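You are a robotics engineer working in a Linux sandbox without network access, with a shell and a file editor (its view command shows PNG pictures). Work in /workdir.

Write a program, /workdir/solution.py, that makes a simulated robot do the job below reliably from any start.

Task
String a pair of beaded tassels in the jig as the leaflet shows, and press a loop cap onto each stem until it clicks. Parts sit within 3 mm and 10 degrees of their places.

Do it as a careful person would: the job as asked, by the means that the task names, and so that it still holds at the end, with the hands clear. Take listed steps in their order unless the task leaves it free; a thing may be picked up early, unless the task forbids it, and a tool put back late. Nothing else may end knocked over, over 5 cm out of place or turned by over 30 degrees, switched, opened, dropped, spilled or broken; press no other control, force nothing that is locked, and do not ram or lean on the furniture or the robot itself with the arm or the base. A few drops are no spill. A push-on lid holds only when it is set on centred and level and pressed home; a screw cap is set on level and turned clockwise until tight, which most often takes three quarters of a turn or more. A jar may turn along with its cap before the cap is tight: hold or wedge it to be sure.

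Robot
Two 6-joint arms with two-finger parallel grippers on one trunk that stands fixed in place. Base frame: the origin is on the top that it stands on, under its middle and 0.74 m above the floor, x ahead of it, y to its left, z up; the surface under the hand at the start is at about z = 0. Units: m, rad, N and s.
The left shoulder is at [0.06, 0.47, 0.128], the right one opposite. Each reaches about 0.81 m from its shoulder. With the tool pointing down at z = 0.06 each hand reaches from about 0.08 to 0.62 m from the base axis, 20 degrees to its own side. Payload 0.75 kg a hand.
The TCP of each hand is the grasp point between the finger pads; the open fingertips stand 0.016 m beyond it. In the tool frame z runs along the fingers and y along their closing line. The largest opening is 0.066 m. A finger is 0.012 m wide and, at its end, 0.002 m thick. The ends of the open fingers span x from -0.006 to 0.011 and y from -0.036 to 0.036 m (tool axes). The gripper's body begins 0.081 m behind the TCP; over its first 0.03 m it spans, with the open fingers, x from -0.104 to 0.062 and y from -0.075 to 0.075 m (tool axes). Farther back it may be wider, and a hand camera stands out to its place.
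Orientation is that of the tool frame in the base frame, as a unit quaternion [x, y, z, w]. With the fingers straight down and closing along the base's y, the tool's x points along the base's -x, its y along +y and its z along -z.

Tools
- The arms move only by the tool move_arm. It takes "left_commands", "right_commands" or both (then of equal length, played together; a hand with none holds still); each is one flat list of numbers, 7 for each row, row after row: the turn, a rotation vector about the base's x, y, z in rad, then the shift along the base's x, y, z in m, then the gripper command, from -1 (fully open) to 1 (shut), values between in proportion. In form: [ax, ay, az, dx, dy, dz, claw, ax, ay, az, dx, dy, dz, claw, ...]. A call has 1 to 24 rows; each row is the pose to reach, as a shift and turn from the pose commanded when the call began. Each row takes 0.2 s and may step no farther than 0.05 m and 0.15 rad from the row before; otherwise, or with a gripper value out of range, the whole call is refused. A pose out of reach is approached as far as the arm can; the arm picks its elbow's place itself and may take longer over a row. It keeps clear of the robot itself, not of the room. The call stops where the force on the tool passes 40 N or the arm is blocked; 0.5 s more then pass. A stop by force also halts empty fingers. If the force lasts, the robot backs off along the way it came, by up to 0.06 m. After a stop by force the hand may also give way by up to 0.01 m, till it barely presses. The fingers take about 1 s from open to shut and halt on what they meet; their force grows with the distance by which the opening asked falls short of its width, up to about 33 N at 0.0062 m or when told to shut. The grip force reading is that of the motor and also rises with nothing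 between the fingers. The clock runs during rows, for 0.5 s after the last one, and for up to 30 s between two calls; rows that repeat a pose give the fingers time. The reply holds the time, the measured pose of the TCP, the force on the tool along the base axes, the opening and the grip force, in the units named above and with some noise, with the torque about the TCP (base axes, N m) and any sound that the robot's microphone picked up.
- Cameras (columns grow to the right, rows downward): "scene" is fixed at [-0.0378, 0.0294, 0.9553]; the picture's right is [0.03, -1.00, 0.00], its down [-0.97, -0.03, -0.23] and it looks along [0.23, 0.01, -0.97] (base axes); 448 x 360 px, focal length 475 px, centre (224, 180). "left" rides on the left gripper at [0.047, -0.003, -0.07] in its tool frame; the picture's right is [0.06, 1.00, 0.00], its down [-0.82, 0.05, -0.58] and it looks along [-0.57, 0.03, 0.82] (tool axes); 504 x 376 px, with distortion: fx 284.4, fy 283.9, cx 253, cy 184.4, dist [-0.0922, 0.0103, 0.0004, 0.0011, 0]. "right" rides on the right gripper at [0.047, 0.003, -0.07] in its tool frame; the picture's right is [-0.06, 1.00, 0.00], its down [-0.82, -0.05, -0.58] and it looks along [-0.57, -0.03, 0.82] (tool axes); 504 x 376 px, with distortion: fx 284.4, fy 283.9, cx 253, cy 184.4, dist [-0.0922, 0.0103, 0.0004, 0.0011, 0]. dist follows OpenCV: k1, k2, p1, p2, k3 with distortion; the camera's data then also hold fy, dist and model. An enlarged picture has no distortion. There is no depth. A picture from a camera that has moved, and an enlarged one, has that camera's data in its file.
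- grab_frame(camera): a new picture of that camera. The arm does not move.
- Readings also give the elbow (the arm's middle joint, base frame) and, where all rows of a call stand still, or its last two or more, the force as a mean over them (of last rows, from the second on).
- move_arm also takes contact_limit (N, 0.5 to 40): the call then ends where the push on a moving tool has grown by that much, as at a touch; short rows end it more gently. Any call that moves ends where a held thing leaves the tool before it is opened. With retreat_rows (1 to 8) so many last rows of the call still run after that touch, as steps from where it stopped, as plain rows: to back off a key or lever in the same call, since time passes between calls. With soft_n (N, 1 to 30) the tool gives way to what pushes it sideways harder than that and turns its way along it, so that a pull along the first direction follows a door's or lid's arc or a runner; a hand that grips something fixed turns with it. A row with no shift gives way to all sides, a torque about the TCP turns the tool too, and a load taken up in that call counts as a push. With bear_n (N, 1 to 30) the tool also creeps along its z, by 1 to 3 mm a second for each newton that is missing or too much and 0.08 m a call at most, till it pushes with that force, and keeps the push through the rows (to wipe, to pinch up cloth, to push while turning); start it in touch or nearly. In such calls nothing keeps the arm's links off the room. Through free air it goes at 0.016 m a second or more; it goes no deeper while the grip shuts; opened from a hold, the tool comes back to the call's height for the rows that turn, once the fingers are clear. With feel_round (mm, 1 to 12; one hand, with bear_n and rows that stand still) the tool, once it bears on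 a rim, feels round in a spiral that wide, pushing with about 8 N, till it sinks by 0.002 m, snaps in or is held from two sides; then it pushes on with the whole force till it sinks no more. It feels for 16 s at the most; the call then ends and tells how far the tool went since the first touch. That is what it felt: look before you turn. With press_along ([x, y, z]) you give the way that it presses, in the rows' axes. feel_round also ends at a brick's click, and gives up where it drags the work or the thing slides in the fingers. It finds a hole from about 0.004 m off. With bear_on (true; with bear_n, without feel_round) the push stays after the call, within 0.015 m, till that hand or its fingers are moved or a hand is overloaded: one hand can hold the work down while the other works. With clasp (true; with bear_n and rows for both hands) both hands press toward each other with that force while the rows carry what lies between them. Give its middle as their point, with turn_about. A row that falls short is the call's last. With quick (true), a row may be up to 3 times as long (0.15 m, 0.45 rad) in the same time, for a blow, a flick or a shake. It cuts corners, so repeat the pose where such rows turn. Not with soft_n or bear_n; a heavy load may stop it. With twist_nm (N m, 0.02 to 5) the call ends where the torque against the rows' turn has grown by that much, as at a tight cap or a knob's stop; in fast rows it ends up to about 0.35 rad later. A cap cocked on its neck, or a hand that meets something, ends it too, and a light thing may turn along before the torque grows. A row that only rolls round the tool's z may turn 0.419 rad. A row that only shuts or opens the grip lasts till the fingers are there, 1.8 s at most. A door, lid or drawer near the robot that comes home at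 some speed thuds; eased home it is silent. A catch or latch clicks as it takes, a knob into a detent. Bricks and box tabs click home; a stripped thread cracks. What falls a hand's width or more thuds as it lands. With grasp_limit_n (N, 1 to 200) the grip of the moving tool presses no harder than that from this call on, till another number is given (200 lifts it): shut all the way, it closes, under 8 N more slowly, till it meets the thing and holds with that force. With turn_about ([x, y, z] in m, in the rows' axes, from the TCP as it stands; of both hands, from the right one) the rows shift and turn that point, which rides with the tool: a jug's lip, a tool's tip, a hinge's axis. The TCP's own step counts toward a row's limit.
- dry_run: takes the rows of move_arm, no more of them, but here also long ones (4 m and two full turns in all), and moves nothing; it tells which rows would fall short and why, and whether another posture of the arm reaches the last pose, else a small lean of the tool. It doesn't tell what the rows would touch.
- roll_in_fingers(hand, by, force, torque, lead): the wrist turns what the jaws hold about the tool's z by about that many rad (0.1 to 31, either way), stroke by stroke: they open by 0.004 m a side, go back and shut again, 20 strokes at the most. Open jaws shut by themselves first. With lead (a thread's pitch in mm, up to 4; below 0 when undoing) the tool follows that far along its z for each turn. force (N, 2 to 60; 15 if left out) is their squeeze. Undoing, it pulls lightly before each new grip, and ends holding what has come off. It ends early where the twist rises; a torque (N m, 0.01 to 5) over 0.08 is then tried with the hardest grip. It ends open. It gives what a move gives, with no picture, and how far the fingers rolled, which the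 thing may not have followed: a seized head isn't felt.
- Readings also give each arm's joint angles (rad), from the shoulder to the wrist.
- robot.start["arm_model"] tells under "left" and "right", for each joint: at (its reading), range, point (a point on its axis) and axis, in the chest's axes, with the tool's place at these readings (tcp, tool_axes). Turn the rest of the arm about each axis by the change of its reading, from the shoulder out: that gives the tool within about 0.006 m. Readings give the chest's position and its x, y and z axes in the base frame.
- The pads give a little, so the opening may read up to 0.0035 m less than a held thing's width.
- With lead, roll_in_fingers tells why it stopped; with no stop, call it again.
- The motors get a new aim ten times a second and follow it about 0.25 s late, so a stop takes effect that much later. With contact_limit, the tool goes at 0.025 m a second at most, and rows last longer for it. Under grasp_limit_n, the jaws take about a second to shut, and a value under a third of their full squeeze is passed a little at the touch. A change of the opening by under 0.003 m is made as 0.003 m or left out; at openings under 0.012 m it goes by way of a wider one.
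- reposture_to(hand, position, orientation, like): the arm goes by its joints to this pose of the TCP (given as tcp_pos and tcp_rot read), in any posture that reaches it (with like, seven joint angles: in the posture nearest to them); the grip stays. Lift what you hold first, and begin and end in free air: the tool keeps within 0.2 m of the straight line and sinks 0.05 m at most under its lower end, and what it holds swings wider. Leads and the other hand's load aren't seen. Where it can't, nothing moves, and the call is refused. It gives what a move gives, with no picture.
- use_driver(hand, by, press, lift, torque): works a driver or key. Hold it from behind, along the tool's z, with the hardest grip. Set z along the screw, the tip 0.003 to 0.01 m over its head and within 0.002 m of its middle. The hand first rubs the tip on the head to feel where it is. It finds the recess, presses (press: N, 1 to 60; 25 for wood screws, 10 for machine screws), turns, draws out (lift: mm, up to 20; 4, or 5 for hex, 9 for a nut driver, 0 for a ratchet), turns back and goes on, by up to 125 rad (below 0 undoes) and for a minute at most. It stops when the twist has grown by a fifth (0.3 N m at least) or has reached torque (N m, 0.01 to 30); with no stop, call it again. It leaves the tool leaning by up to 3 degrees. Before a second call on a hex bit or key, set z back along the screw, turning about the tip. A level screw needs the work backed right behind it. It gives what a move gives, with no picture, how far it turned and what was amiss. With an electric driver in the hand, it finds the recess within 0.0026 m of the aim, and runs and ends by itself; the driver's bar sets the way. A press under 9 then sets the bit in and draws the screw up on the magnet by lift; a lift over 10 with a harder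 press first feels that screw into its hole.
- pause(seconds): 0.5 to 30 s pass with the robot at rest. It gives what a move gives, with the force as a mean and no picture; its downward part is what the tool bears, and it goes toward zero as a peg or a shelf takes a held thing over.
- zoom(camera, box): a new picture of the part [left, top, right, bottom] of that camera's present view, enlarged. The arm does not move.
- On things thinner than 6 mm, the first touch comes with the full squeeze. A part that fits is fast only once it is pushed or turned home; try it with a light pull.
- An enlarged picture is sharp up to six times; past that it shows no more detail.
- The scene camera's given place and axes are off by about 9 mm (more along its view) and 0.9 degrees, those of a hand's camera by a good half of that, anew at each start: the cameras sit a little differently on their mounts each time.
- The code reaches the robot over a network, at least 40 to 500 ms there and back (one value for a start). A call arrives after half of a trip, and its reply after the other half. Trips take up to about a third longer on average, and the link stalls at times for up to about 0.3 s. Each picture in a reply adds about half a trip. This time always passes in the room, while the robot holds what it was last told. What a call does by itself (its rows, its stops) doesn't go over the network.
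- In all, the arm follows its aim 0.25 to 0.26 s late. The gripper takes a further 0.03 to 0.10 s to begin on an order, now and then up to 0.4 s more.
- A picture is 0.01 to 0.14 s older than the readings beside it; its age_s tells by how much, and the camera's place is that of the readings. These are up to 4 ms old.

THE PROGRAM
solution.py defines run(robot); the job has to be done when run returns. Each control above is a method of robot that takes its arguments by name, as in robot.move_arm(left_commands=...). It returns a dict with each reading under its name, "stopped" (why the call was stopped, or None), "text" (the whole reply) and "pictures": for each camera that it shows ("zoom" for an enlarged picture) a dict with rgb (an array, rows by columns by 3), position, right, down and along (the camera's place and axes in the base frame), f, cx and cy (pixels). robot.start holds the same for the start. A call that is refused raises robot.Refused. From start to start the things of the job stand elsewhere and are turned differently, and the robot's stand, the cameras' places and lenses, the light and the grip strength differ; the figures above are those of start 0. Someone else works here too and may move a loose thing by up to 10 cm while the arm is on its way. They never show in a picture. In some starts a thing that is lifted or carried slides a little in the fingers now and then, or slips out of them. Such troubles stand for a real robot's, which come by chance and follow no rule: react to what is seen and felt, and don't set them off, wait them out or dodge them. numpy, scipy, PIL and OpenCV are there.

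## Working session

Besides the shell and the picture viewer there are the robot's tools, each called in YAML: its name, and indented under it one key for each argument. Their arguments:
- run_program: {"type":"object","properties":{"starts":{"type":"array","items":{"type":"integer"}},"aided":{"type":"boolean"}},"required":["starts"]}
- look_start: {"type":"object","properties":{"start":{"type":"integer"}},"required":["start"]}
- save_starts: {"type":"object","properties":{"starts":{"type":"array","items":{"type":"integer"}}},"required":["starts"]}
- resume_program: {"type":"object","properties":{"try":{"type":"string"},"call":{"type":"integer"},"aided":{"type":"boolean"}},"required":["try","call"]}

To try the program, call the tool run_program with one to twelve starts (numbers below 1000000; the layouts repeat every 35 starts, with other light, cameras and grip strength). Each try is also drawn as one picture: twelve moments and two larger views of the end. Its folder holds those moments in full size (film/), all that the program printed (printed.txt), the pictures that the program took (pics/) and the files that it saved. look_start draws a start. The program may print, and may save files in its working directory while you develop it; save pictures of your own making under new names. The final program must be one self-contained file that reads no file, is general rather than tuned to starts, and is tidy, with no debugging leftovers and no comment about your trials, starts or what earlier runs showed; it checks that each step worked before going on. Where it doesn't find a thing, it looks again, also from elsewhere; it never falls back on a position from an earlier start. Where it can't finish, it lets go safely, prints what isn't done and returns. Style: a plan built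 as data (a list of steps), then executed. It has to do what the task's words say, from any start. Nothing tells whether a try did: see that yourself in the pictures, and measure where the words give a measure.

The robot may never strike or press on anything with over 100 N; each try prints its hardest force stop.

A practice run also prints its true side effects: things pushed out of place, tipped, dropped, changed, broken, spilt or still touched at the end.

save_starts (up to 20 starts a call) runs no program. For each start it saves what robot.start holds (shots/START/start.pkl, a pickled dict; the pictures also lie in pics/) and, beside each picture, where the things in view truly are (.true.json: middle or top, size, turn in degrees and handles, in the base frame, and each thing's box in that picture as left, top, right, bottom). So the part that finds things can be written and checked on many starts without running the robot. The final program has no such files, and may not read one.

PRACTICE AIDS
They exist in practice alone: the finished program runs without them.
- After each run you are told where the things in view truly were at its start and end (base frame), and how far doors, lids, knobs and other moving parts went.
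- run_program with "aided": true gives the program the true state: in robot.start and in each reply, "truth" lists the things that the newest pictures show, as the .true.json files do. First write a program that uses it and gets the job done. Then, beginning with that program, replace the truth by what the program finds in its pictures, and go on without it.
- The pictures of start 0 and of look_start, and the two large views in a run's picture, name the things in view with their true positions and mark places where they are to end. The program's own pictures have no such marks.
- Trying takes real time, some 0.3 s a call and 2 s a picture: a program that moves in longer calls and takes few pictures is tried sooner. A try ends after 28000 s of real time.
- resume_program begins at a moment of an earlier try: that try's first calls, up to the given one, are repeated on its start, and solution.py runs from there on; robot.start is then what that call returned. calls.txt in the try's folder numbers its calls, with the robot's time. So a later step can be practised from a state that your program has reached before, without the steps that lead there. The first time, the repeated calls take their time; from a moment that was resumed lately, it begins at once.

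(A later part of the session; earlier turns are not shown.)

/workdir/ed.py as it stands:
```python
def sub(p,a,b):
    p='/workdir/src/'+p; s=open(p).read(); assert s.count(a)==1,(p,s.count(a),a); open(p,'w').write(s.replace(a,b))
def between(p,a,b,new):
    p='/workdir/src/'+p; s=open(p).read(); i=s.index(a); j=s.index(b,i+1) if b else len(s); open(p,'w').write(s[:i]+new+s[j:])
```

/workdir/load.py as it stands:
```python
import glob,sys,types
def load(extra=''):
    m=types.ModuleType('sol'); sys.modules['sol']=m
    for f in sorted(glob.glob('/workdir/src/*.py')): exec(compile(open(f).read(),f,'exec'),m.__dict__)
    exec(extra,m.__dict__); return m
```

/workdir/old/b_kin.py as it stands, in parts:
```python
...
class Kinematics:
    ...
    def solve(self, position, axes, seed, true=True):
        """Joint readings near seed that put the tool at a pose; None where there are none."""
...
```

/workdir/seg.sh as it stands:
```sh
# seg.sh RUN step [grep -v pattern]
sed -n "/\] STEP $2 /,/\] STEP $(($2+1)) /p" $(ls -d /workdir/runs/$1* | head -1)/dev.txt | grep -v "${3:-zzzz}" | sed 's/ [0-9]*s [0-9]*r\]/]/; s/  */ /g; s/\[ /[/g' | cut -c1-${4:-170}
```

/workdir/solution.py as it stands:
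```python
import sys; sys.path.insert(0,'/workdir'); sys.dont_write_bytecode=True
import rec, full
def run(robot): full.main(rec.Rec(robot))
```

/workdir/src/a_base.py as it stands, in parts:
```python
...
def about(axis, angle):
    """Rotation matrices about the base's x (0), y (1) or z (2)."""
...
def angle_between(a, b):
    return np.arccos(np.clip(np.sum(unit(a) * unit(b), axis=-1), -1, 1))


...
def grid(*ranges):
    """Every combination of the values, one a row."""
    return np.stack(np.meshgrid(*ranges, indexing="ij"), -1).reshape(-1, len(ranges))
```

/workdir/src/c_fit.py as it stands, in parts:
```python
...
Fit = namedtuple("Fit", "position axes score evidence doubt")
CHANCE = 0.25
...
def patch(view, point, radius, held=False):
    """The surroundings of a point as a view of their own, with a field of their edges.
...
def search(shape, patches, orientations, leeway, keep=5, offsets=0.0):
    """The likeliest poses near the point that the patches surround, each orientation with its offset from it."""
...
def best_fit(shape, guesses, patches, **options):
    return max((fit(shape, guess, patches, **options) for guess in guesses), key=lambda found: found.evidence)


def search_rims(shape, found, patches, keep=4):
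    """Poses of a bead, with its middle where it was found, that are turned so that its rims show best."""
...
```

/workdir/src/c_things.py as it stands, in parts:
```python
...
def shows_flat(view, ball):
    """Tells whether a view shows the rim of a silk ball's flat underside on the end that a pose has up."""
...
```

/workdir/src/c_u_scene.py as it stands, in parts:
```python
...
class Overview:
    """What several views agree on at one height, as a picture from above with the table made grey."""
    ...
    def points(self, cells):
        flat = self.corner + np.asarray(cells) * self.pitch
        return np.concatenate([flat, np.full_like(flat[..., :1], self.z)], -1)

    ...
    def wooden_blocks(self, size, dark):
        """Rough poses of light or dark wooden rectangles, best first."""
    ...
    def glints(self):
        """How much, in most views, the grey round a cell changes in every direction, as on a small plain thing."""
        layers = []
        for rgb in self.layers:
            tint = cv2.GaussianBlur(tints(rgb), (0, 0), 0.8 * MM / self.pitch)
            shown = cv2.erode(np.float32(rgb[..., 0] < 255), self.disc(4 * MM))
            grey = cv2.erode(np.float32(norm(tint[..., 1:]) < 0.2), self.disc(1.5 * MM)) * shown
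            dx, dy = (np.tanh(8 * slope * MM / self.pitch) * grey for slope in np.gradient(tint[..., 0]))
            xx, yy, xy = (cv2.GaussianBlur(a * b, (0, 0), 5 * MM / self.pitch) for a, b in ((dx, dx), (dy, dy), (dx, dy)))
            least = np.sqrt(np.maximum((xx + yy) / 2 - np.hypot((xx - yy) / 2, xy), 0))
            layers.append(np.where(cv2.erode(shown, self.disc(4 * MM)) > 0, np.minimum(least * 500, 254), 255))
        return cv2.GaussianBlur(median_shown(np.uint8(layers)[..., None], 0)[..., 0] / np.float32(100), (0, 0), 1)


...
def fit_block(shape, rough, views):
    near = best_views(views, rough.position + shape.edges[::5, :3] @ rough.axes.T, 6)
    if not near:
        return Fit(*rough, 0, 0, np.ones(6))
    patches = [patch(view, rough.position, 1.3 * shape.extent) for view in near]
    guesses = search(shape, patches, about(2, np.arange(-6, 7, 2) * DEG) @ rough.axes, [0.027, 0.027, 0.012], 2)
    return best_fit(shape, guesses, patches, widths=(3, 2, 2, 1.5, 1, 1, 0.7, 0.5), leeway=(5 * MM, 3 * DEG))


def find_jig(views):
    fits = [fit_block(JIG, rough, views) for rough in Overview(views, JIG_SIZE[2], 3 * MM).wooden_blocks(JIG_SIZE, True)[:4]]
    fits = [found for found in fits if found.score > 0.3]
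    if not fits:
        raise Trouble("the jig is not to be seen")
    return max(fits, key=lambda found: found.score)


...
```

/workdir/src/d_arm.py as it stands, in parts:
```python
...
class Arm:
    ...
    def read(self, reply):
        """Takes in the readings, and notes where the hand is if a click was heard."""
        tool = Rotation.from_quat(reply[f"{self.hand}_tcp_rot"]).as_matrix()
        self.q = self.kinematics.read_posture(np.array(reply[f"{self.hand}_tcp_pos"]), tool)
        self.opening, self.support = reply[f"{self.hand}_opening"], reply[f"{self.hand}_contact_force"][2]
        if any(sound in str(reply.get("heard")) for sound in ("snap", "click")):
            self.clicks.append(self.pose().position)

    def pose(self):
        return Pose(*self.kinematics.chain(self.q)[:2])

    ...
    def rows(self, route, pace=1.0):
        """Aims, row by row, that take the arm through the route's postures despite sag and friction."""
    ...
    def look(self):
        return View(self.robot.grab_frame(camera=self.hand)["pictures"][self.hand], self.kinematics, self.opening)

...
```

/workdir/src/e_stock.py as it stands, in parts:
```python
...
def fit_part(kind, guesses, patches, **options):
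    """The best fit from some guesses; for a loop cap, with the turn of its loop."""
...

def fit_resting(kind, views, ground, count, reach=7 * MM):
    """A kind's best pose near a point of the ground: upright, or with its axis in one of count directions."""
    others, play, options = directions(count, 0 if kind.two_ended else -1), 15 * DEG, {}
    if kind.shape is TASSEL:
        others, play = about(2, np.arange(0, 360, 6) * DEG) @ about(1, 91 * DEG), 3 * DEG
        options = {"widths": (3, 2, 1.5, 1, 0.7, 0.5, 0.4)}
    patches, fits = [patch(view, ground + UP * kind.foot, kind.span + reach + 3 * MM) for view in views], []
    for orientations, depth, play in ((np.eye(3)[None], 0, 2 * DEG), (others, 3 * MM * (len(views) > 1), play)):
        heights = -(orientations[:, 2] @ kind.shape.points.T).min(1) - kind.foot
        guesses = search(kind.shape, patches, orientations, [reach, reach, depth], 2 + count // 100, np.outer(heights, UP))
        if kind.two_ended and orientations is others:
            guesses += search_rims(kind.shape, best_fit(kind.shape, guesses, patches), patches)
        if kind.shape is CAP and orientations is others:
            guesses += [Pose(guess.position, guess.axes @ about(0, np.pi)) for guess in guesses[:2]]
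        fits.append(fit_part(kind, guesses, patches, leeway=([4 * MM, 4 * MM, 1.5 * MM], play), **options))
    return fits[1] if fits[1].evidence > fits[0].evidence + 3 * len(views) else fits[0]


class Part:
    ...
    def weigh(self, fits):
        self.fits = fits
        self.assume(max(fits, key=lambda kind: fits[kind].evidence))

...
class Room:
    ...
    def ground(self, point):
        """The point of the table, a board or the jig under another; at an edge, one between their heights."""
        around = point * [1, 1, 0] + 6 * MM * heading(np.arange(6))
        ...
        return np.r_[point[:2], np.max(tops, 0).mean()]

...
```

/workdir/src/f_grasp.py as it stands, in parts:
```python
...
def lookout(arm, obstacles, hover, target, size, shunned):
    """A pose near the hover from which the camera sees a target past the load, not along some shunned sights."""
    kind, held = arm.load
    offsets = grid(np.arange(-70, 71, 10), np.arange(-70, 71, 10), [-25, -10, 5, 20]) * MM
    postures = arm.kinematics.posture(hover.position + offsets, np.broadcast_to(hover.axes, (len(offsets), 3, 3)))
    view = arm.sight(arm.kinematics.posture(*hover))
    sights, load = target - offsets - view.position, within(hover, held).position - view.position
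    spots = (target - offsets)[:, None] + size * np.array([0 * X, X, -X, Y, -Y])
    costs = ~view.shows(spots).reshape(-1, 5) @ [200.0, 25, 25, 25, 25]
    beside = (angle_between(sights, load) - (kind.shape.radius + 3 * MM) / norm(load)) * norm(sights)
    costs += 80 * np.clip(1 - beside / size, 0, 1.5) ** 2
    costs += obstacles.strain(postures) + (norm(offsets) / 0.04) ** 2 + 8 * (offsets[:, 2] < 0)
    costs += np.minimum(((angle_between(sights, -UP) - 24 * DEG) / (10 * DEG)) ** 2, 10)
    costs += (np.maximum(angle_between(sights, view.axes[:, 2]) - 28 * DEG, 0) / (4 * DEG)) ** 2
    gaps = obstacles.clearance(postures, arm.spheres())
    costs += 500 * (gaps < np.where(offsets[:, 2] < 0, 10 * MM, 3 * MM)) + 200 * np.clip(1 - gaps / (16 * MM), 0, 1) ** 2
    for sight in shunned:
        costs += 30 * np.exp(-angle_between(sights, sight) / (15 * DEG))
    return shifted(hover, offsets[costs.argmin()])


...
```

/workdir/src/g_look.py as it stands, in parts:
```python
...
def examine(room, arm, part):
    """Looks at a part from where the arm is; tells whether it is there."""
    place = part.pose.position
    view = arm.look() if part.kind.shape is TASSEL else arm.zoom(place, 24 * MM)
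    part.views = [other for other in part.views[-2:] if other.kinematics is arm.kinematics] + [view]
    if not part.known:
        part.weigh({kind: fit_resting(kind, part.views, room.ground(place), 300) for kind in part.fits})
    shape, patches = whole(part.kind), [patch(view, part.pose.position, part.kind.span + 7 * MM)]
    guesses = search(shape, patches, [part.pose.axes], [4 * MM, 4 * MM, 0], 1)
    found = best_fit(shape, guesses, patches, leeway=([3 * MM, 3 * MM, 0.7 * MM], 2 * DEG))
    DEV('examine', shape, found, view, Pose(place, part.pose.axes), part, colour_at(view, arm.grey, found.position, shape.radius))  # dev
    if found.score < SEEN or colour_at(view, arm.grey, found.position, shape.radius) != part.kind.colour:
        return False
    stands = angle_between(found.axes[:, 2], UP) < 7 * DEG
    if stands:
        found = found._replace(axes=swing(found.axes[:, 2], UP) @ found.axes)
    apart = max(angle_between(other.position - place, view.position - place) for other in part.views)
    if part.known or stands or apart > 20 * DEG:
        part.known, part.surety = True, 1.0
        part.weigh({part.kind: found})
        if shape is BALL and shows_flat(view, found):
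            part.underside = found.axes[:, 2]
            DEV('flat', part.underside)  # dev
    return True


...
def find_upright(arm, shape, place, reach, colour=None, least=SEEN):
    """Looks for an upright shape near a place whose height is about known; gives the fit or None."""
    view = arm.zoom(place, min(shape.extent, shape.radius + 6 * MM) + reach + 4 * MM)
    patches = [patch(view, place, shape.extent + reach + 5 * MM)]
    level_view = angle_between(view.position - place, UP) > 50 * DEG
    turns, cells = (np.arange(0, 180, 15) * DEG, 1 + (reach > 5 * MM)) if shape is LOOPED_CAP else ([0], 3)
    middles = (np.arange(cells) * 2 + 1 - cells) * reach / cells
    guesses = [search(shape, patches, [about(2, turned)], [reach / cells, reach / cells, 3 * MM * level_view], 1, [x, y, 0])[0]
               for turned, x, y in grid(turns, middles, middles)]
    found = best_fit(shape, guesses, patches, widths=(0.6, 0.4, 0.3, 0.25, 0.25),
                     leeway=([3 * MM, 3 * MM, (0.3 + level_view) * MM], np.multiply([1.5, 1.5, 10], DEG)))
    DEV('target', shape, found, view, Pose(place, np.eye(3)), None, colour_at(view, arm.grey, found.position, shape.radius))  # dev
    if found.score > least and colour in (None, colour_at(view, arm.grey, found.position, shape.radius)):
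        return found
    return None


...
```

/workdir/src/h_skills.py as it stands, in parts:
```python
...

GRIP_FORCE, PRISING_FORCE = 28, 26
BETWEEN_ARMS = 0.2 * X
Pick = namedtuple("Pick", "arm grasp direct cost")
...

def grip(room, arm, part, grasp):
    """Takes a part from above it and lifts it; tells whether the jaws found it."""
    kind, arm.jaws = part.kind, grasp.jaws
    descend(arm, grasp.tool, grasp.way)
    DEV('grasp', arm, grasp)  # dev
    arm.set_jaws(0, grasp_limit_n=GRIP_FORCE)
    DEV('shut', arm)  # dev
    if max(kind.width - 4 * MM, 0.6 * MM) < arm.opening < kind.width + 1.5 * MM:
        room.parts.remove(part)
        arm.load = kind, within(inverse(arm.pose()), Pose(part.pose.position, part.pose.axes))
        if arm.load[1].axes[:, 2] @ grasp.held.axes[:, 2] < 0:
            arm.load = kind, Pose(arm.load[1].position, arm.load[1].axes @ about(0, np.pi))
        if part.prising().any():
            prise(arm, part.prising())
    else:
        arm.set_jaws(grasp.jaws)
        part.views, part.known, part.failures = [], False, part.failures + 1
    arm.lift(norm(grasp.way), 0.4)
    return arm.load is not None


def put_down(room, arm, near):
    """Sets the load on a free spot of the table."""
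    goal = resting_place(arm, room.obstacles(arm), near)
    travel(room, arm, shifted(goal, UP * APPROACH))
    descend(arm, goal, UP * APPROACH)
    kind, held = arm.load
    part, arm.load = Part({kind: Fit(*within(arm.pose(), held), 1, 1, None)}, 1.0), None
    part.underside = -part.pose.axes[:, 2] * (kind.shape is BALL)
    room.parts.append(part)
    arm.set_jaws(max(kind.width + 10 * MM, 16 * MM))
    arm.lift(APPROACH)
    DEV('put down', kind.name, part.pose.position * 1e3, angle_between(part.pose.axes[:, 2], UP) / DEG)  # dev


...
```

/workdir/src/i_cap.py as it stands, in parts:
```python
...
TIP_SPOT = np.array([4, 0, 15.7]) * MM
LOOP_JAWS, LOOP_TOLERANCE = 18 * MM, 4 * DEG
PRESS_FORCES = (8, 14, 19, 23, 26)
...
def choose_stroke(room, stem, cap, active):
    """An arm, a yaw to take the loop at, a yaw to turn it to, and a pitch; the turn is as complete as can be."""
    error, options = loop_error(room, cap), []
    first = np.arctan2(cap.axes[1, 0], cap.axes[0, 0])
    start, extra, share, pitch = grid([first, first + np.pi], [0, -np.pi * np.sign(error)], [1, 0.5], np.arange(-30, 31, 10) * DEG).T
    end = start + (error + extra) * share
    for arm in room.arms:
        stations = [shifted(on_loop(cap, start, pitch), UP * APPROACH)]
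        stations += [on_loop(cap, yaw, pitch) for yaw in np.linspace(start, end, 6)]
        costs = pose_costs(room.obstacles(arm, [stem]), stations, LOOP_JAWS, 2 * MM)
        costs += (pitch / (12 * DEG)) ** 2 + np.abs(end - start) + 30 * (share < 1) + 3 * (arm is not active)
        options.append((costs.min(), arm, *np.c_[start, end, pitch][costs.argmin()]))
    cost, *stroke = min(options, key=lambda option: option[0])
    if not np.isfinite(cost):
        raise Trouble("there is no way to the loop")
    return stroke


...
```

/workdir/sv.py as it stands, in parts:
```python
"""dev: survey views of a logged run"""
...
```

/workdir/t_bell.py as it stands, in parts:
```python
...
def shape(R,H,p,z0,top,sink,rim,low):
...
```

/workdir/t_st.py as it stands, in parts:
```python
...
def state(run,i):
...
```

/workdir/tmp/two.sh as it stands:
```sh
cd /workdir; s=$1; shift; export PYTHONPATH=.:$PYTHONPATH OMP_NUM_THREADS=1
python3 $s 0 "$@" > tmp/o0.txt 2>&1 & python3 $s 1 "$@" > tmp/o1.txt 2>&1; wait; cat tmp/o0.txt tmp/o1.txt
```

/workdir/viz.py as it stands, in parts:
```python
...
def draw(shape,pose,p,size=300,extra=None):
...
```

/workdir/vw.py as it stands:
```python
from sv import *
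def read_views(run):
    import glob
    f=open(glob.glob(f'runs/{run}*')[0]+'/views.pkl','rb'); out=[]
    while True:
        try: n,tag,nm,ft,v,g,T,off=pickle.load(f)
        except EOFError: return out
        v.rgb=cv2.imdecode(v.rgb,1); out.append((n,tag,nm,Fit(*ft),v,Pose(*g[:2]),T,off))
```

```bash
cd /workdir && cat > tmp/e.py <<'E'
import ed
ed.sub('e_stock.py','''        fits.append(fit_part(kind, guesses, patches, leeway=([4 * MM, 4 * MM, 1.5 * MM], play), **options))
''','''        found = fit_part(kind, guesses, patches, leeway=([4 * MM, 4 * MM, 1.5 * MM], play), **options)
        aloft = found.position[2] + (kind.shape.points @ found.axes[2]).min() - ground[2]
        fits.append(found._replace(evidence=found.evidence - 3 * max(abs(aloft) / MM - 5, 0)))
''')
ed.sub('h_skills.py','''    if max(kind.width - 4 * MM, 0.6 * MM) < arm.opening < kind.width + 1.5 * MM:
''','''    if feels_like(kind, arm.opening):
''')
ed.sub('h_skills.py','''def grip(room, arm, part, grasp):''','''def feels_like(kind, opening):
    """Tells whether shut jaws stand as wide as a kind is, and no nearer to the width of another of its colour."""
    misfits = {other: abs(other.width - PAD_GIVE - opening) for other in KINDS.values() if other.colour == kind.colour}
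    return opening > 0.6 * MM and misfits[kind] == min(misfits.values()) < 3 * MM


def grip(room, arm, part, grasp):''')
ed.sub('h_skills.py','''GRIP_FORCE, PRISING_FORCE = 28, 26
''','''GRIP_FORCE, PRISING_FORCE, PAD_GIVE = 28, 26, 1.6 * MM
''')
E
PYTHONPATH=. python3 tmp/e.py
cat > tmp/t6.py <<'E'
from vw import *
import sys,glob,re,ast,sol
part=int(sys.argv[1]); res=[]
for d in sorted(glob.glob('runs/036_*')+glob.glob('runs/035_start10*'))[part::2]:
    want={}
    for l in open(d+'/dev.txt'):
        m=re.search(r"\] examine (.*) #(\d+) (\S+) at \[(.*?)\] moved \[(.*?)\].* tilt (\d+) (\[.*\]) (\{.*\}) (\d)",l)
        if m:
            T=ast.literal_eval(m[7]); E=ast.literal_eval(m[8])
            if 'pearl' in E and len(E)==2 and T and (T[0][0]=='pearl' or T[0][4]%180>10) and m[9]=='1': want[int(m[2])]=T[0],E
    room=None
    import t_st
    room=t_st.state(d[5:],0); room=room[0] if isinstance(room,tuple) else room
    for n,tag,nm,f,v,g,T,off in read_views(d[5:]):
        if n in want:
            F={k:fit_resting(KINDS[k],[v],room.ground(g.position),300) for k in('pearl','stone spacer')}
            mg=F['pearl'].evidence-F['stone spacer'].evidence; t=want[n][0]
            res.append(f"{t[0][0]}{round(mg if t[0]=='pearl' else -mg)}")
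print(*res)
E
cat t_st.py | head -20; time sh tmp/two.sh tmp/t6.py
```

```text
from load import load
S=load(); from sol import *
import devlog,glob,types
def state(run,i):
    devlog.ST['robot']=types.SimpleNamespace(start={},n=0,clock=0); devlog.ST['f']=open('/dev/null','w')
    return devlog.restore(glob.glob(f'/workdir/runs/{run}*')[0]+f'/state{i}.pkl')
s27 p30 p22 p24 p6 s25 p20 p25 p26 p9 s31 p16 p26 s22 p18 p29 p30 p20 p20 p18 s23 p24 p22 p25 p5
s23 p17 p10 p14 p30 p2 s24 p22 s22 p21 p14 p10 p15 p13 p30 s21 p26 p23 p6 p30 p20 p26 p15 p23 s31 p23
real	1m11.144s
user	2m14.433s
sys	0m4.091s
```

```bash
cd /workdir && python3 - <<'E'
s=open('tmp/t6.py').read()
s=s.replace("            res.append(","""            if abs(mg)<12:
                from viz import draw
                print(d,n,t,[(k[:5],round(x.evidence),round(x.score,2),round(x.position[2]*1e3),round(angle_between(x.axes[:,2],UP)/DEG)) for k,x in F.items()])
                cv2.imwrite(f'tmp/pp_{d[-3:]}_{n}.png',np.hstack([draw(KINDS[k].shape,x,patch(v,F['pearl'].position,14*MM),220) for k,x in F.items()]))
            res.append(""")
open('tmp/t6.py','w').write(s)
E
rm -f tmp/pp_*; sh tmp/two.sh tmp/t6.py; python3 -c "
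import glob; from mont import mont; import cv2,numpy as np
I=[cv2.imread(f) for f in sorted(glob.glob('tmp/pp_*'))]; I+= [I[0]*0]*(-len(I)%3); cv2.imwrite('tmp/m.png',np.vstack([np.hstack(I[i:i+3]) for i in range(0,len(I),3)]))"
```

```text
runs/035_start103 115 ('pearl', 1, 0, -1, 82) [('pearl', 37, np.float64(0.67), 9, 82), ('stone', 31, np.float64(0.53), -1, 3)]
runs/035_start109 110 ('pearl', 6, 10, 1, 0) [('pearl', 41, np.float64(0.69), 14, 0), ('stone', 31, np.float64(0.55), 3, 2)]
runs/036_start179 111 ('pearl', 2, 2, 11, 0) [('pearl', 20, np.float64(0.57), 13, 1), ('stone', 14, np.float64(0.5), 4, 26)]
s27 p30 p22 p24 p6 s25 p20 p25 p26 p9 s31 p16 p26 s22 p18 p29 p30 p20 p20 p18 s23 p24 p22 p25 p5
runs/035_start102 113 ('pearl', -4, 5, 12, 0) [('pearl', 45, np.float64(0.74), 15, 0), ('stone', 35, np.float64(0.66), 4, 2)]
runs/035_start104 91 ('pearl', -7, 7, -1, 0) [('pearl', 24, np.float64(0.59), 16, 1), ('stone', 23, np.float64(0.51), 10, 7)]
runs/036_start137 119 ('pearl', 0, 5, 14, 0) [('pearl', 45, np.float64(0.74), 15, 1), ('stone', 35, np.float64(0.62), 6, 4)]
runs/036_start144 110 ('pearl', 1, 2, 14, 0) [('pearl', 45, np.float64(0.73), 14, 1), ('stone', 39, np.float64(0.61), 3, 2)]
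s23 p17 p10 p14 p30 p2 s24 p22 s22 p21 p14 p10 p15 p13 p30 s21 p26 p23 p6 p30 p20 p26 p15 p23 s31 p23
```

View /workdir/tmp/m.png

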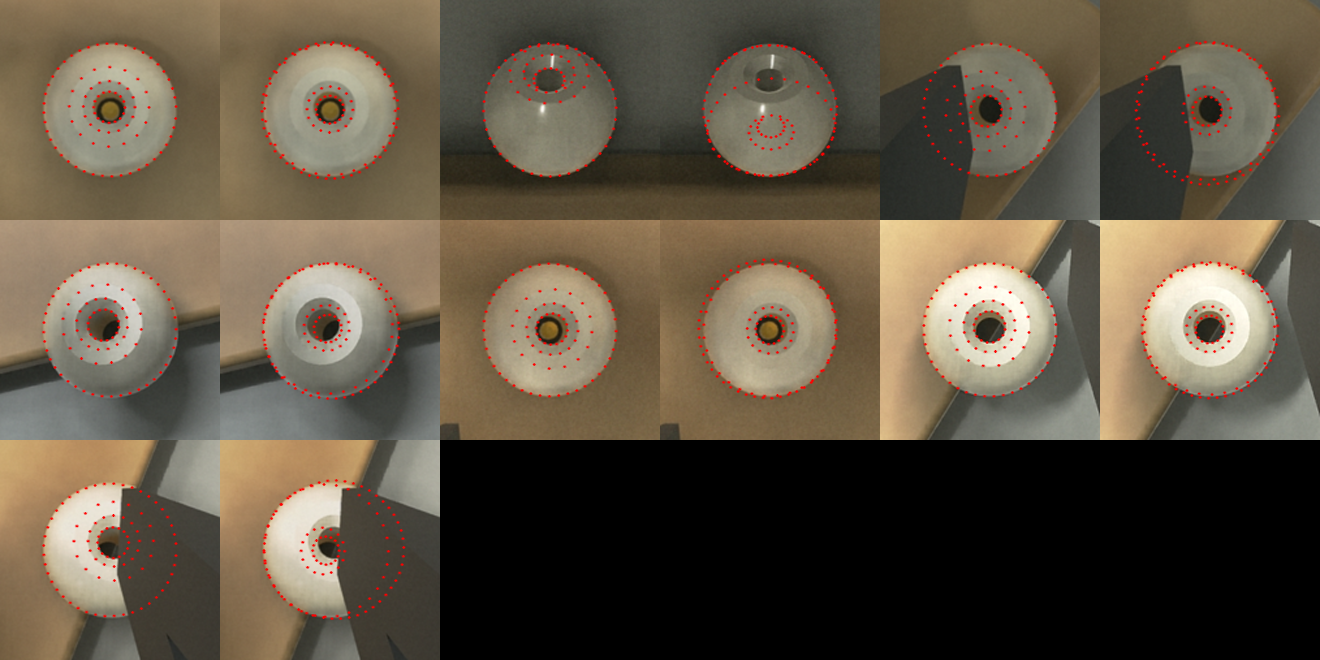

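```bash
cd /workdir && cat > tmp/e.py <<'E'
import ed
ed.sub('g_look.py','''    place = part.pose.position
    view = arm.look() if''','''    place, sought = part.pose.position, part.kind
    view = arm.look() if''')
ed.sub('g_look.py','''    if part.known or stands or apart > 20 * DEG:''','''    if part.known or stands and part.kind is sought or apart > 20 * DEG:''')
E
PYTHONPATH=. python3 tmp/e.py; sh seg.sh 036_start149 11 "target\|crossing" | cut -c1-220 | head -14;  sh seg.sh 036_start174 7 "target\|crossing" | cut -c1-220 | head -14; sh seg.sh 036_start140 4 "target\|crossing" | cut -c1-200 | head -36
```

```text
[452] STEP 11 set the stone spacer in place 0
[452] pick stone spacer [191.1 320.6 0.4] known False left direct True cost 25.5
[455] examine pearl #115 0.76 at [190.2 321.5 7. ] moved [-0.9 0.9 6.6] tilt 0 [('pearl', -1, -2, 0, 180)] {'stone': 44, 'pearl': 48} 1 plain
[455] pick stone spacer [130.5 342.4 3.2] known False left direct True cost 8.8
[457] examine stone spacer #116 0.62 at [129.9 342.4 5.1] moved [-0.6 -0. 1.9] tilt 0 [('stone', -1, -2, 0, 0)] {'stone': 39, 'pearl': 22} 1 plain
[457] pick stone spacer [129.9 342.4 5.1] known True left direct True cost 3.3
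[458] TROUBLE a move was halted (left hand out of reach, approached as far as the arm can: row 2 (row 2: the arm would meet the robot's body; short by 0.007 m and 0.035 r
[461] pick stone spacer [129.9 342.4 5.1] known True left direct True cost 4.7
[466] examine stone spacer #117 0.51 at [130.2 342.8 5.2] moved [0.3 0.4 0.1] tilt 1 [('stone', -1, -2, 0, 0)] {'stone': 42} 2 plain
[466] pick stone spacer [130.2 342.8 5.2] known True left direct True cost 3.8
[469] grasp miss [0. 0.8 -0.4] cost 3.8 jaws 30 tilt 20 pitch 20 spot [2. 0. 13.]
[470] shut opening 17.0 force 22.7 
[472] held stone spacer #118 0.54 at [1.1 0.2 12.5] moved [-0.2 -0.2 0.3] turned 1 pitch 22 roll -0 
[480] held stone spacer #121 0.62 at [0.4 0.2 13.3] moved [-0.7 -0. 0.7] turned 3 pitch 24 roll -1 
[262] STEP 7 set the stone spacer in place 0
[262] pick stone spacer [161.9 357.5 3. ] known False left direct True cost 9.1
[265] examine stone spacer #60 0.61 at [160.5 357.9 4.9] moved [-1.4 0.4 1.9] tilt 1 [('stone', 0, -1, 0, 0)] {'stone': 37, 'pearl': 14} 1 plain
[265] pick stone spacer [160.5 357.9 4.9] known True left direct True cost 3.3
[266] TROUBLE a move was halted (left hand out of reach, approached as far as the arm can: row 3 (row 3: the arm would meet the robot's body; short by 0.004 m and 0.017 r
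[269] pick stone spacer [160.5 357.9 4.9] known True left direct True cost 9.3
[272] examine stone spacer #61 0.56 at [160.6 358. 4.9] moved [0.1 0.1 -0. ] tilt 1 [('stone', 0, -1, 0, 0)] {'stone': 41} 2 plain
[272] pick stone spacer [160.6 358. 4.9] known True left direct True cost 6.2
[274] grasp miss [0.8 0.4 -0.4] cost 6.2 jaws 30 tilt 20 pitch 20 spot [2. 0. 13.]
[275] shut opening 16.7 force 26.8 
[277] held stone spacer #62 0.58 at [1.9 0.1 13.3] moved [-0.4 -0.2 0.6] turned 1 pitch 20 roll -1 
[285] held stone spacer #65 0.64 at [0.9 -0. 14.5] moved [-0.9 -0.1 1.3] turned 2 pitch 20 roll 1 
[287] hover miss [-0.3 -0.4 -0.1] F [-8.1, 7.2, -4.3] op 16.7 
[288] down miss [0.8 -0.3 0.2] F [1.5, -0.7, 5.7] op 16.7 
[188] STEP 4 set the silk ball in place 0
[188] pick silk ball [121. 253.5 9.3] known False left direct True cost 1.0
[191] examine silk ball #45 0.76 at [120.9 253.4 10.9] moved [-0.1 -0.1 1.6] tilt 0 [('silk', 3, 0, 1, 180)] {'tasse': -2, 'silk ': 51} 1 pink
[191] flat [0. -0. 1.]
[191] pick silk ball [120.9 253.4 10.9] known True left direct False cost 37.1
[195] examine silk ball #46 0.81 at [121.2 253.3 10.7] moved [0.2 -0. -0.2] tilt 0 [('silk', 3, 0, 1, 180)] {'silk ': 51} 2 pink
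[195] flat [0. -0. 1.]
[195] pick silk ball [121.2 253.3 10.7] known True left direct False cost 34.6
[198] grasp miss [1. 0.2 -0.5] cost 20.6 jaws 37 tilt 40 pitch -140 spot [4. 0. 10.5]
[199] shut opening 24.6 force 31.2 
[201] held silk ball #47 0.75 at [4.8 0.2 11. ] moved [-0.6 -0.8 0. ] turned 0 pitch -140 roll 0 
[209] put down silk ball [239.6 99.6 14.6] 86.29493850900687
[209] pick silk ball [239.6 99.6 14.6] known False left direct True cost 2.6
[213] examine silk ball #48 0.75 at [240.4 99.4 11.9] moved [0.8 -0.2 -2.7] tilt 83 [('silk', 0, -1, 1, 81)] {'silk ': 46} 1 pink
[213] pick silk ball [240.4 99.4 11.9] known False left direct True cost 2.7
[216] examine silk ball #49 0.61 at [240.2 99.2 12.2] moved [-0.2 -0.2 0.3] tilt 2 [('silk', 1, -1, 1, 81)] {'silk ': 67} 2 pink
[216] pick silk ball [240.2 99.2 12.2] known True left direct True cost 0.8
[219] grasp miss [0.3 -0.9 0. ] cost 0.8 jaws 37 tilt 5 pitch 5 spot [4. 0. 8.]
[220] shut opening 24.6 force 31.1 
[222] held silk ball #50 0.52 at [1.4 0.1 7.5] moved [-1.7 0.3 -0.3] turned 3 pitch 8 roll 0 
[231] held silk ball #53 0.69 at [2.3 0.1 6.3] moved [0.8 0.1 -1.1] turned 101 pitch -94 roll 21 
[233] TROUBLE a move was halted (left hand out of reach, approached as far as the arm can: row 8 (row 8: joint 5 at its end (1 is at the shoulder); short by 0.001 m and 0
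[242] put down silk ball [179.6 99.9 15.1] 44.430284252465704
[242] pick silk ball [179.6 99.9 15.1] known False left direct True cost 0.8
[246] examine silk ball #54 0.78 at [178.4 101.6 11.2] moved [-1.2 1.7 -3.9] tilt 41 [('silk', 1, 0, 2, 139)] {'silk ': 52} 1 pink
[246] pick silk ball [178.3 101.6 11.3] known False left direct True cost 1.1
[249] examine silk ball #55 0.74 at [178.7 100.7 12.8] moved [0.4 -0.9 1.5] tilt 41 [('silk', 1, 1, 0, 139)] {'silk ': 93} 2 pink
[249] pick silk ball [178.7 100.7 12.8] known True left direct True cost 3.3
[251] examine silk ball #56 0.74 at [178.5 102. 11.6] moved [-0.3 1.3 -1.3] tilt 41 [('silk', 1, -1, 1, 139)] {'silk ': 47} 3 pink
[251] flat [-0.6 -0.3 0.8]
[251] pick silk ball [178.5 102. 11.6] known True left direct True cost 10.5
[254] examine silk ball #57 0.73 at [180.4 102.8 12.2] moved [1.9 0.8 0.6] tilt 41 [('silk', -1, -2, 1, 139)] {'silk ': 49} 3 pink
[254] pick silk ball [180.4 102.8 12.2] known True left direct True cost 8.0
[259] grasp miss [0. -0.3 -0.7] cost 8.0 jaws 37 tilt 49 pitch 90 spot [4. 0. 8.]
[260] shut opening 24.6 force 30.5 
[262] held silk ball #58 0.63 at [3. 0.1 7.7] moved [-0.2 0.1 0.1] turned 1 pitch 89 roll -1 
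```

```bash
cd /workdir && cat > tmp/t7.py <<'E'
import t_st
from vw import *
from viz import draw
V={x[0]:x for x in read_views('036_start140') if x[0] in(48,49)}
vs=[V[48][4],V[49][4]]; kind=KINDS['silk ball']; ground=V[48][3].position*[1,1,0]
show=lambda t,f:print(t,(f.position*1e3).round(1),round(angle_between(f.axes[:,2],UP)/DEG),round(f.evidence),round(f.score,2))
a=fit_resting(kind,vs[:1],ground,300); show('first',a); b=fit_resting(kind,vs[1:],ground,300); show('second',b); c=fit_resting(kind,vs,ground,300); show('both',c)
P=[patch(v,ground+UP*kind.foot,kind.span+10*MM) for v in vs]
d=fit(BALL,a,P,leeway=([4*MM,4*MM,1.5*MM],15*DEG)); show('from first',d)
for p in P: show(' alone',fit(BALL,d,[p]))
cv2.imwrite('tmp/m.png',np.hstack([draw(BALL,f,patch(v,f.position,17*MM),260) for f in(c,d) for v in vs]))
E
PYTHONPATH=.:$PYTHONPATH python3 tmp/t7.py
```

```text
first [239.8  99.4  11.3] 82 47 0.73
second [240.1  99.2  11.8] 82 41 0.73
both [240.   99.3  11.6] 82 92 0.75
from first [239.9  99.3  11.6] 82 89 0.73
 alone [239.8  99.4  11.4] 83 46 0.72
 alone [240.1  99.2  11.9] 82 42 0.75
```

View /workdir/tmp/m.png

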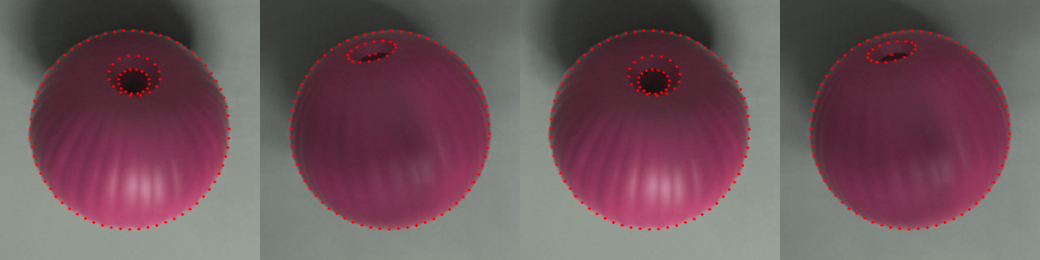

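```bash
cd /workdir && cat > tmp/e.py <<'E'
import ed
ed.sub('e_stock.py','def fit_resting(kind, views, ground, count, reach=7 * MM):','def fit_resting(kind, views, ground, count, earlier=(), reach=7 * MM):')
ed.sub('e_stock.py','''        if kind.two_ended and orientations is others:
            guesses += search_rims(kind.shape, best_fit(kind.shape, guesses, patches), patches)
        if kind.shape is CAP and orientations is others:
            guesses += [Pose(guess.position, guess.axes @ about(0, np.pi)) for guess in guesses[:2]]
''','''        if kind.two_ended and orientations is others:
            guesses += [*earlier, *search_rims(kind.shape, best_fit(kind.shape, guesses, patches), patches)]
        if kind.shape is CAP and orientations is others:
            guesses += [Pose(guess.position, guess.axes @ about(0, np.pi)) for guess in guesses[:2]]
''')
ed.sub('g_look.py','''        part.weigh({kind: fit_resting(kind, part.views, room.ground(place), 300) for kind in part.fits})
''','''        part.weigh({kind: fit_resting(kind, part.views, room.ground(place), 300, [earlier])
                    for kind, earlier in part.fits.items()})
''')
E
PYTHONPATH=. python3 tmp/e.py; ls -t tmp/*.py | head -20; grep -l "round.pkl" tmp/*.py *.py; grep -l shows_flat tmp/*.py *.py
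```

```text
tmp/e.py
tmp/t7.py
tmp/t6.py
tmp/t5.py
tmp/t4.py
tmp/t3.py
tmp/t2.py
tmp/t1.py
tmp/tb2.py
tmp/tb.py
tmp/tround.py
tmp/mkround.py
tmp/flex.py
tmp/tiperr.py
tmp/path.py
tmp/t.py
tmp/tflat.py
tmp/tends.py
tmp/tilts.py
tmp/tball.py
tmp/mkround.py
tmp/tb.py
tmp/tb2.py
tmp/tround.py
tmp/t.py
```

```bash
cd /workdir && cat tmp/mkround.py; cat tmp/t.py | head -30
```

```text
from vw import *
import glob
D=[]
for d in sorted(glob.glob('runs/02[23]_*')+glob.glob('runs/03[45]_*')):
    seq=[]
    for n,tag,nm,f,v,g,T,off in read_views(d[5:]):
        if nm not in('silk ball','pearl') or tag=='target' or f.score<.36: seq=[]; continue
        p=f.position
        if tag=='held':
            tcp,tool=v.kinematics.chain(v.q)[:2]; p=tcp+tool@p
        t=[t for t in T if 'centre' in t and norm(np.array(t['centre'])+off-p)<.011 and nm[:4] in t['name']]
        v.rgb=cv2.imencode('.png',v.rgb)[1]
        if len(t)!=1: seq=[]; continue
        if tag=='examine':
            seq=[x for x in seq if norm(x[1]-p)<.01][-2:]+[(v,p)]
            D.append((d[5:],n,tag,nm,t[0]['tilt'],tuple(f),tuple(g),[x[0] for x in seq]))
        else:
            seq=[]; D.append((d[5:],n,tag,nm,t[0]['tilt'],tuple(f),tuple(g),[v]))
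pickle.dump(D,open('tmp/round.pkl','wb')); print(len(D))
from vw import *
import glob
for d in sorted(glob.glob('runs/034_*')):
    for n,tag,nm,f,v,g,T,off in read_views(d[5:]):
        if nm=='silk ball' and tag=='examine': print(d,n,shows_flat(v,f),round(angle_between(f.axes[:,2],v.position-f.position)/DEG))
```

```bash
cd /workdir && export PYTHONPATH=.:$PYTHONPATH; sed -i "s/runs\/03\[45\]_/runs\/03[456]_/" tmp/mkround.py && python3 tmp/mkround.py && cat > tmp/t8.py <<'E'
from vw import *
import collections
D=pickle.load(open('tmp/round.pkl','rb')); C=collections.Counter()
for run,n,tag,nm,tilt,f,g,vs in D:
    if tag!='examine' or nm!='silk ball' or 10<tilt<170: continue
    f=Fit(*f); v=copy.copy(vs[-1]); v.rgb=cv2.imdecode(v.rgb,1)
    h=fit(BALL,Pose(f.position,np.eye(3)),[patch(v,f.position,20*MM)],leeway=([3*MM,3*MM,.7*MM],2*DEG)); h=h._replace(axes=np.eye(3))
    k=(tilt>90,angle_between(UP,v.position-h.position)<35*DEG,bool(shows_flat(v,h))); C[k]+=1
    if k[1] and k[0]!=k[2]: print(run,n,k,round(angle_between(UP,v.position-h.position)/DEG))
print(C)
E
python3 tmp/t8.py; time sh tmp/two.sh tmp/tround.py examine
```

```text
1146
035_start114 36 (True, np.True_, False) 9
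036_start149 46 (True, np.True_, False) 8
Counter({(False, np.True_, False): 92, (True, np.True_, True): 30, (False, np.False_, False): 4, (True, np.False_, False): 4, (True, np.True_, False): 2})
035_start121 39 silk ball 2 81 5 82 
035_start121 40 silk ball 3 81 1 82 
035_start131 47 silk ball 1 81 3 81 
035_start131 48 silk ball 2 81 0 81 
72 old bad 4 new bad 0 153.40466380119324
035_start105 39 silk ball 2 81 32 83 
035_start119 38 silk ball 1 81 1 80 
036_start140 49 silk ball 2 81 2 82 
69 old bad 3 new bad 0 143.33070349693298
real	2m34.160s
user	4m52.155s
sys	0m3.151s
```

```bash
cd /workdir && cat > build.sh <<'E'
cd /workdir; cat src/*.py | grep -v '# dev$' > solution.py
python3 -c "import ast;ast.parse(open('/workdir/solution.py').read())" && echo built $(wc -l < solution.py) lines; grep -n "DEV" solution.py
awk 'length>120{print FILENAME": "FNR": "length}' solution.py
E
sh build.sh; python3 -m pyflakes solution.py 2>&1 | head; python3 - <<'E'
import ast,re,collections
src=open('/workdir/solution.py').read(); t=ast.parse(src)
names=[n.name for n in ast.walk(t) if isinstance(n,(ast.FunctionDef,ast.ClassDef))]
for n in t.body:
    if isinstance(n,ast.Assign):
        names+=[x.id for tg in n.targets for x in ast.walk(tg) if isinstance(x,ast.Name)]
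for n in sorted(set(names)):
    if len(re.findall(r'\b'+n+r'\b',src))<2: print('unused',n)
for f in ast.walk(t):
    if isinstance(f,ast.FunctionDef):
        st={x.id for x in ast.walk(f) if isinstance(x,ast.Name) and isinstance(x.ctx,ast.Store)}|{a.arg for a in f.args.args}
        ld={x.id for x in ast.walk(f) if isinstance(x,ast.Name) and isinstance(x.ctx,ast.Load)}
        if st-ld-{'_','self'}: print(f.name,st-ld-{'_','self'})
attrs=collections.Counter(x.attr for x in ast.walk(t) if isinstance(x,ast.Attribute) and isinstance(x.ctx,ast.Load))
print({x.attr for x in ast.walk(t) if isinstance(x,ast.Attribute) and isinstance(x.ctx,ast.Store)}-set(attrs))
print('doubt',[l for l in src.splitlines() if 'doubt' in l])
E
```

```text
built 2110 lines
solution.py: 752: 122
solution.py: 782: 125
solution.py: 1176: 123
solution.py: 1534: 121
solution.py: 1669: 127
solution.py: 1967: 133
python3.13: No module named pyflakes
search {'row'}
set()
doubt ['Fit = namedtuple("Fit", "position axes score evidence doubt")', '        doubt = np.linalg.inv(rows.T @ rows)', '        step = doubt @ (rows.T @ np.concatenate(values))', '    return Fit(position, axes, found / sought, found - CHANCE * sought, np.sqrt(np.diag(doubt)[:6]))', '    def doubt(self, kind):', '            return part.doubt(kind) + (astray / 0.08) ** 2 - 2 * np.tanh(place[1] * arm.side / 0.1) - part.known', "# The least share of a shape's edges that shows a thing: beyond doubt, where it is sought, where it was just put."]
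```

```bash
cd /workdir && cat > tmp/e.py <<'E'
import ed
ed.sub('c_fit.py','"position axes score evidence doubt"','"position axes score evidence"')
ed.sub('c_fit.py','''        doubt = np.linalg.inv(rows.T @ rows)
        step = doubt @ (rows.T @ np.concatenate(values))
''','''        step = np.linalg.solve(rows.T @ rows, rows.T @ np.concatenate(values))
''')
ed.sub('c_fit.py','found - CHANCE * sought, np.sqrt(np.diag(doubt)[:6]))','found - CHANCE * sought)')
ed.sub('c_u_scene.py','Fit(*rough, 0, 0, np.ones(6))','Fit(*rough, 0, 0)')
ed.sub('h_skills.py','held), 1, 1, None)}','held), 1, 1)}')
ed.sub('i_cap.py','18 * MM, 4 * DEG','18 * MM, 8 * DEG')
ed.sub('c_u_scene.py','''            xx, yy, xy = (cv2.GaussianBlur(a * b, (0, 0), 5 * MM / self.pitch) for a, b in ((dx, dx), (dy, dy), (dx, dy)))
''','''            xx, yy, xy = (cv2.GaussianBlur(term, (0, 0), 5 * MM / self.pitch) for term in (dx * dx, dy * dy, dx * dy))
''')
ed.sub('c_u_scene.py','''    fits = [fit_block(JIG, rough, views) for rough in Overview(views, JIG_SIZE[2], 3 * MM).wooden_blocks(JIG_SIZE, True)[:4]]
    fits = [found for found in fits if found.score > 0.3]
''','''    rough = Overview(views, JIG_SIZE[2], 3 * MM).wooden_blocks(JIG_SIZE, True)[:4]
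    fits = [found for found in (fit_block(JIG, pose, views) for pose in rough) if found.score > 0.3]
''')
ed.sub('e_stock.py','''        heights = -(orientations[:, 2] @ kind.shape.points.T).min(1) - kind.foot
        guesses = search(kind.shape, patches, orientations, [reach, reach, depth], 2 + count // 100, np.outer(heights, UP))
''','''        offsets = np.outer(-(orientations[:, 2] @ kind.shape.points.T).min(1) - kind.foot, UP)
        guesses = search(kind.shape, patches, orientations, [reach, reach, depth], 2 + count // 100, offsets)
''')
ed.sub('f_grasp.py','''    costs += 500 * (gaps < np.where(offsets[:, 2] < 0, 10 * MM, 3 * MM)) + 200 * np.clip(1 - gaps / (16 * MM), 0, 1) ** 2
''','''    costs += 500 * (gaps < np.where(offsets[:, 2] < 0, 10 * MM, 3 * MM))
    costs += 200 * np.clip(1 - gaps / (16 * MM), 0, 1) ** 2
''')
ed.sub('g_look.py','''    middles = (np.arange(cells) * 2 + 1 - cells) * reach / cells
    guesses = [search(shape, patches, [about(2, turned)], [reach / cells, reach / cells, 3 * MM * level_view], 1, [x, y, 0])[0]
''','''    middles = (np.arange(cells) * 2 + 1 - cells) * reach / cells
    cell = [reach / cells, reach / cells, 3 * MM * level_view]
    guesses = [search(shape, patches, [about(2, turned)], cell, 1, [x, y, 0])[0]
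''')
ed.sub('i_cap.py','''    start, extra, share, pitch = grid([first, first + np.pi], [0, -np.pi * np.sign(error)], [1, 0.5], np.arange(-30, 31, 10) * DEG).T
''','''    start, extra, share, pitch = grid([first, first + np.pi], [0, -np.pi * np.sign(error)], [1, 0.5],
                                      np.arange(-30, 31, 10) * DEG).T
''')
E
PYTHONPATH=. python3 tmp/e.py; sed -i 's/Fit(\*ft)/Fit(*ft[:4])/' vw.py; sed -i 's/Fit(\*f)/Fit(*f[:4])/' tmp/tround.py tmp/t8.py tmp/tb2.py; grep -n "Fit(" src/*.py; sh build.sh
```

```text
src/c_fit.py:136:    return Fit(position, axes, found / sought, found - CHANCE * sought)
src/c_u_scene.py:91:        return Fit(*rough, 0, 0)
src/h_skills.py:88:    part, arm.load = Part({kind: Fit(*within(arm.pose(), held), 1, 1)}, 1.0), None
built 2112 lines
```

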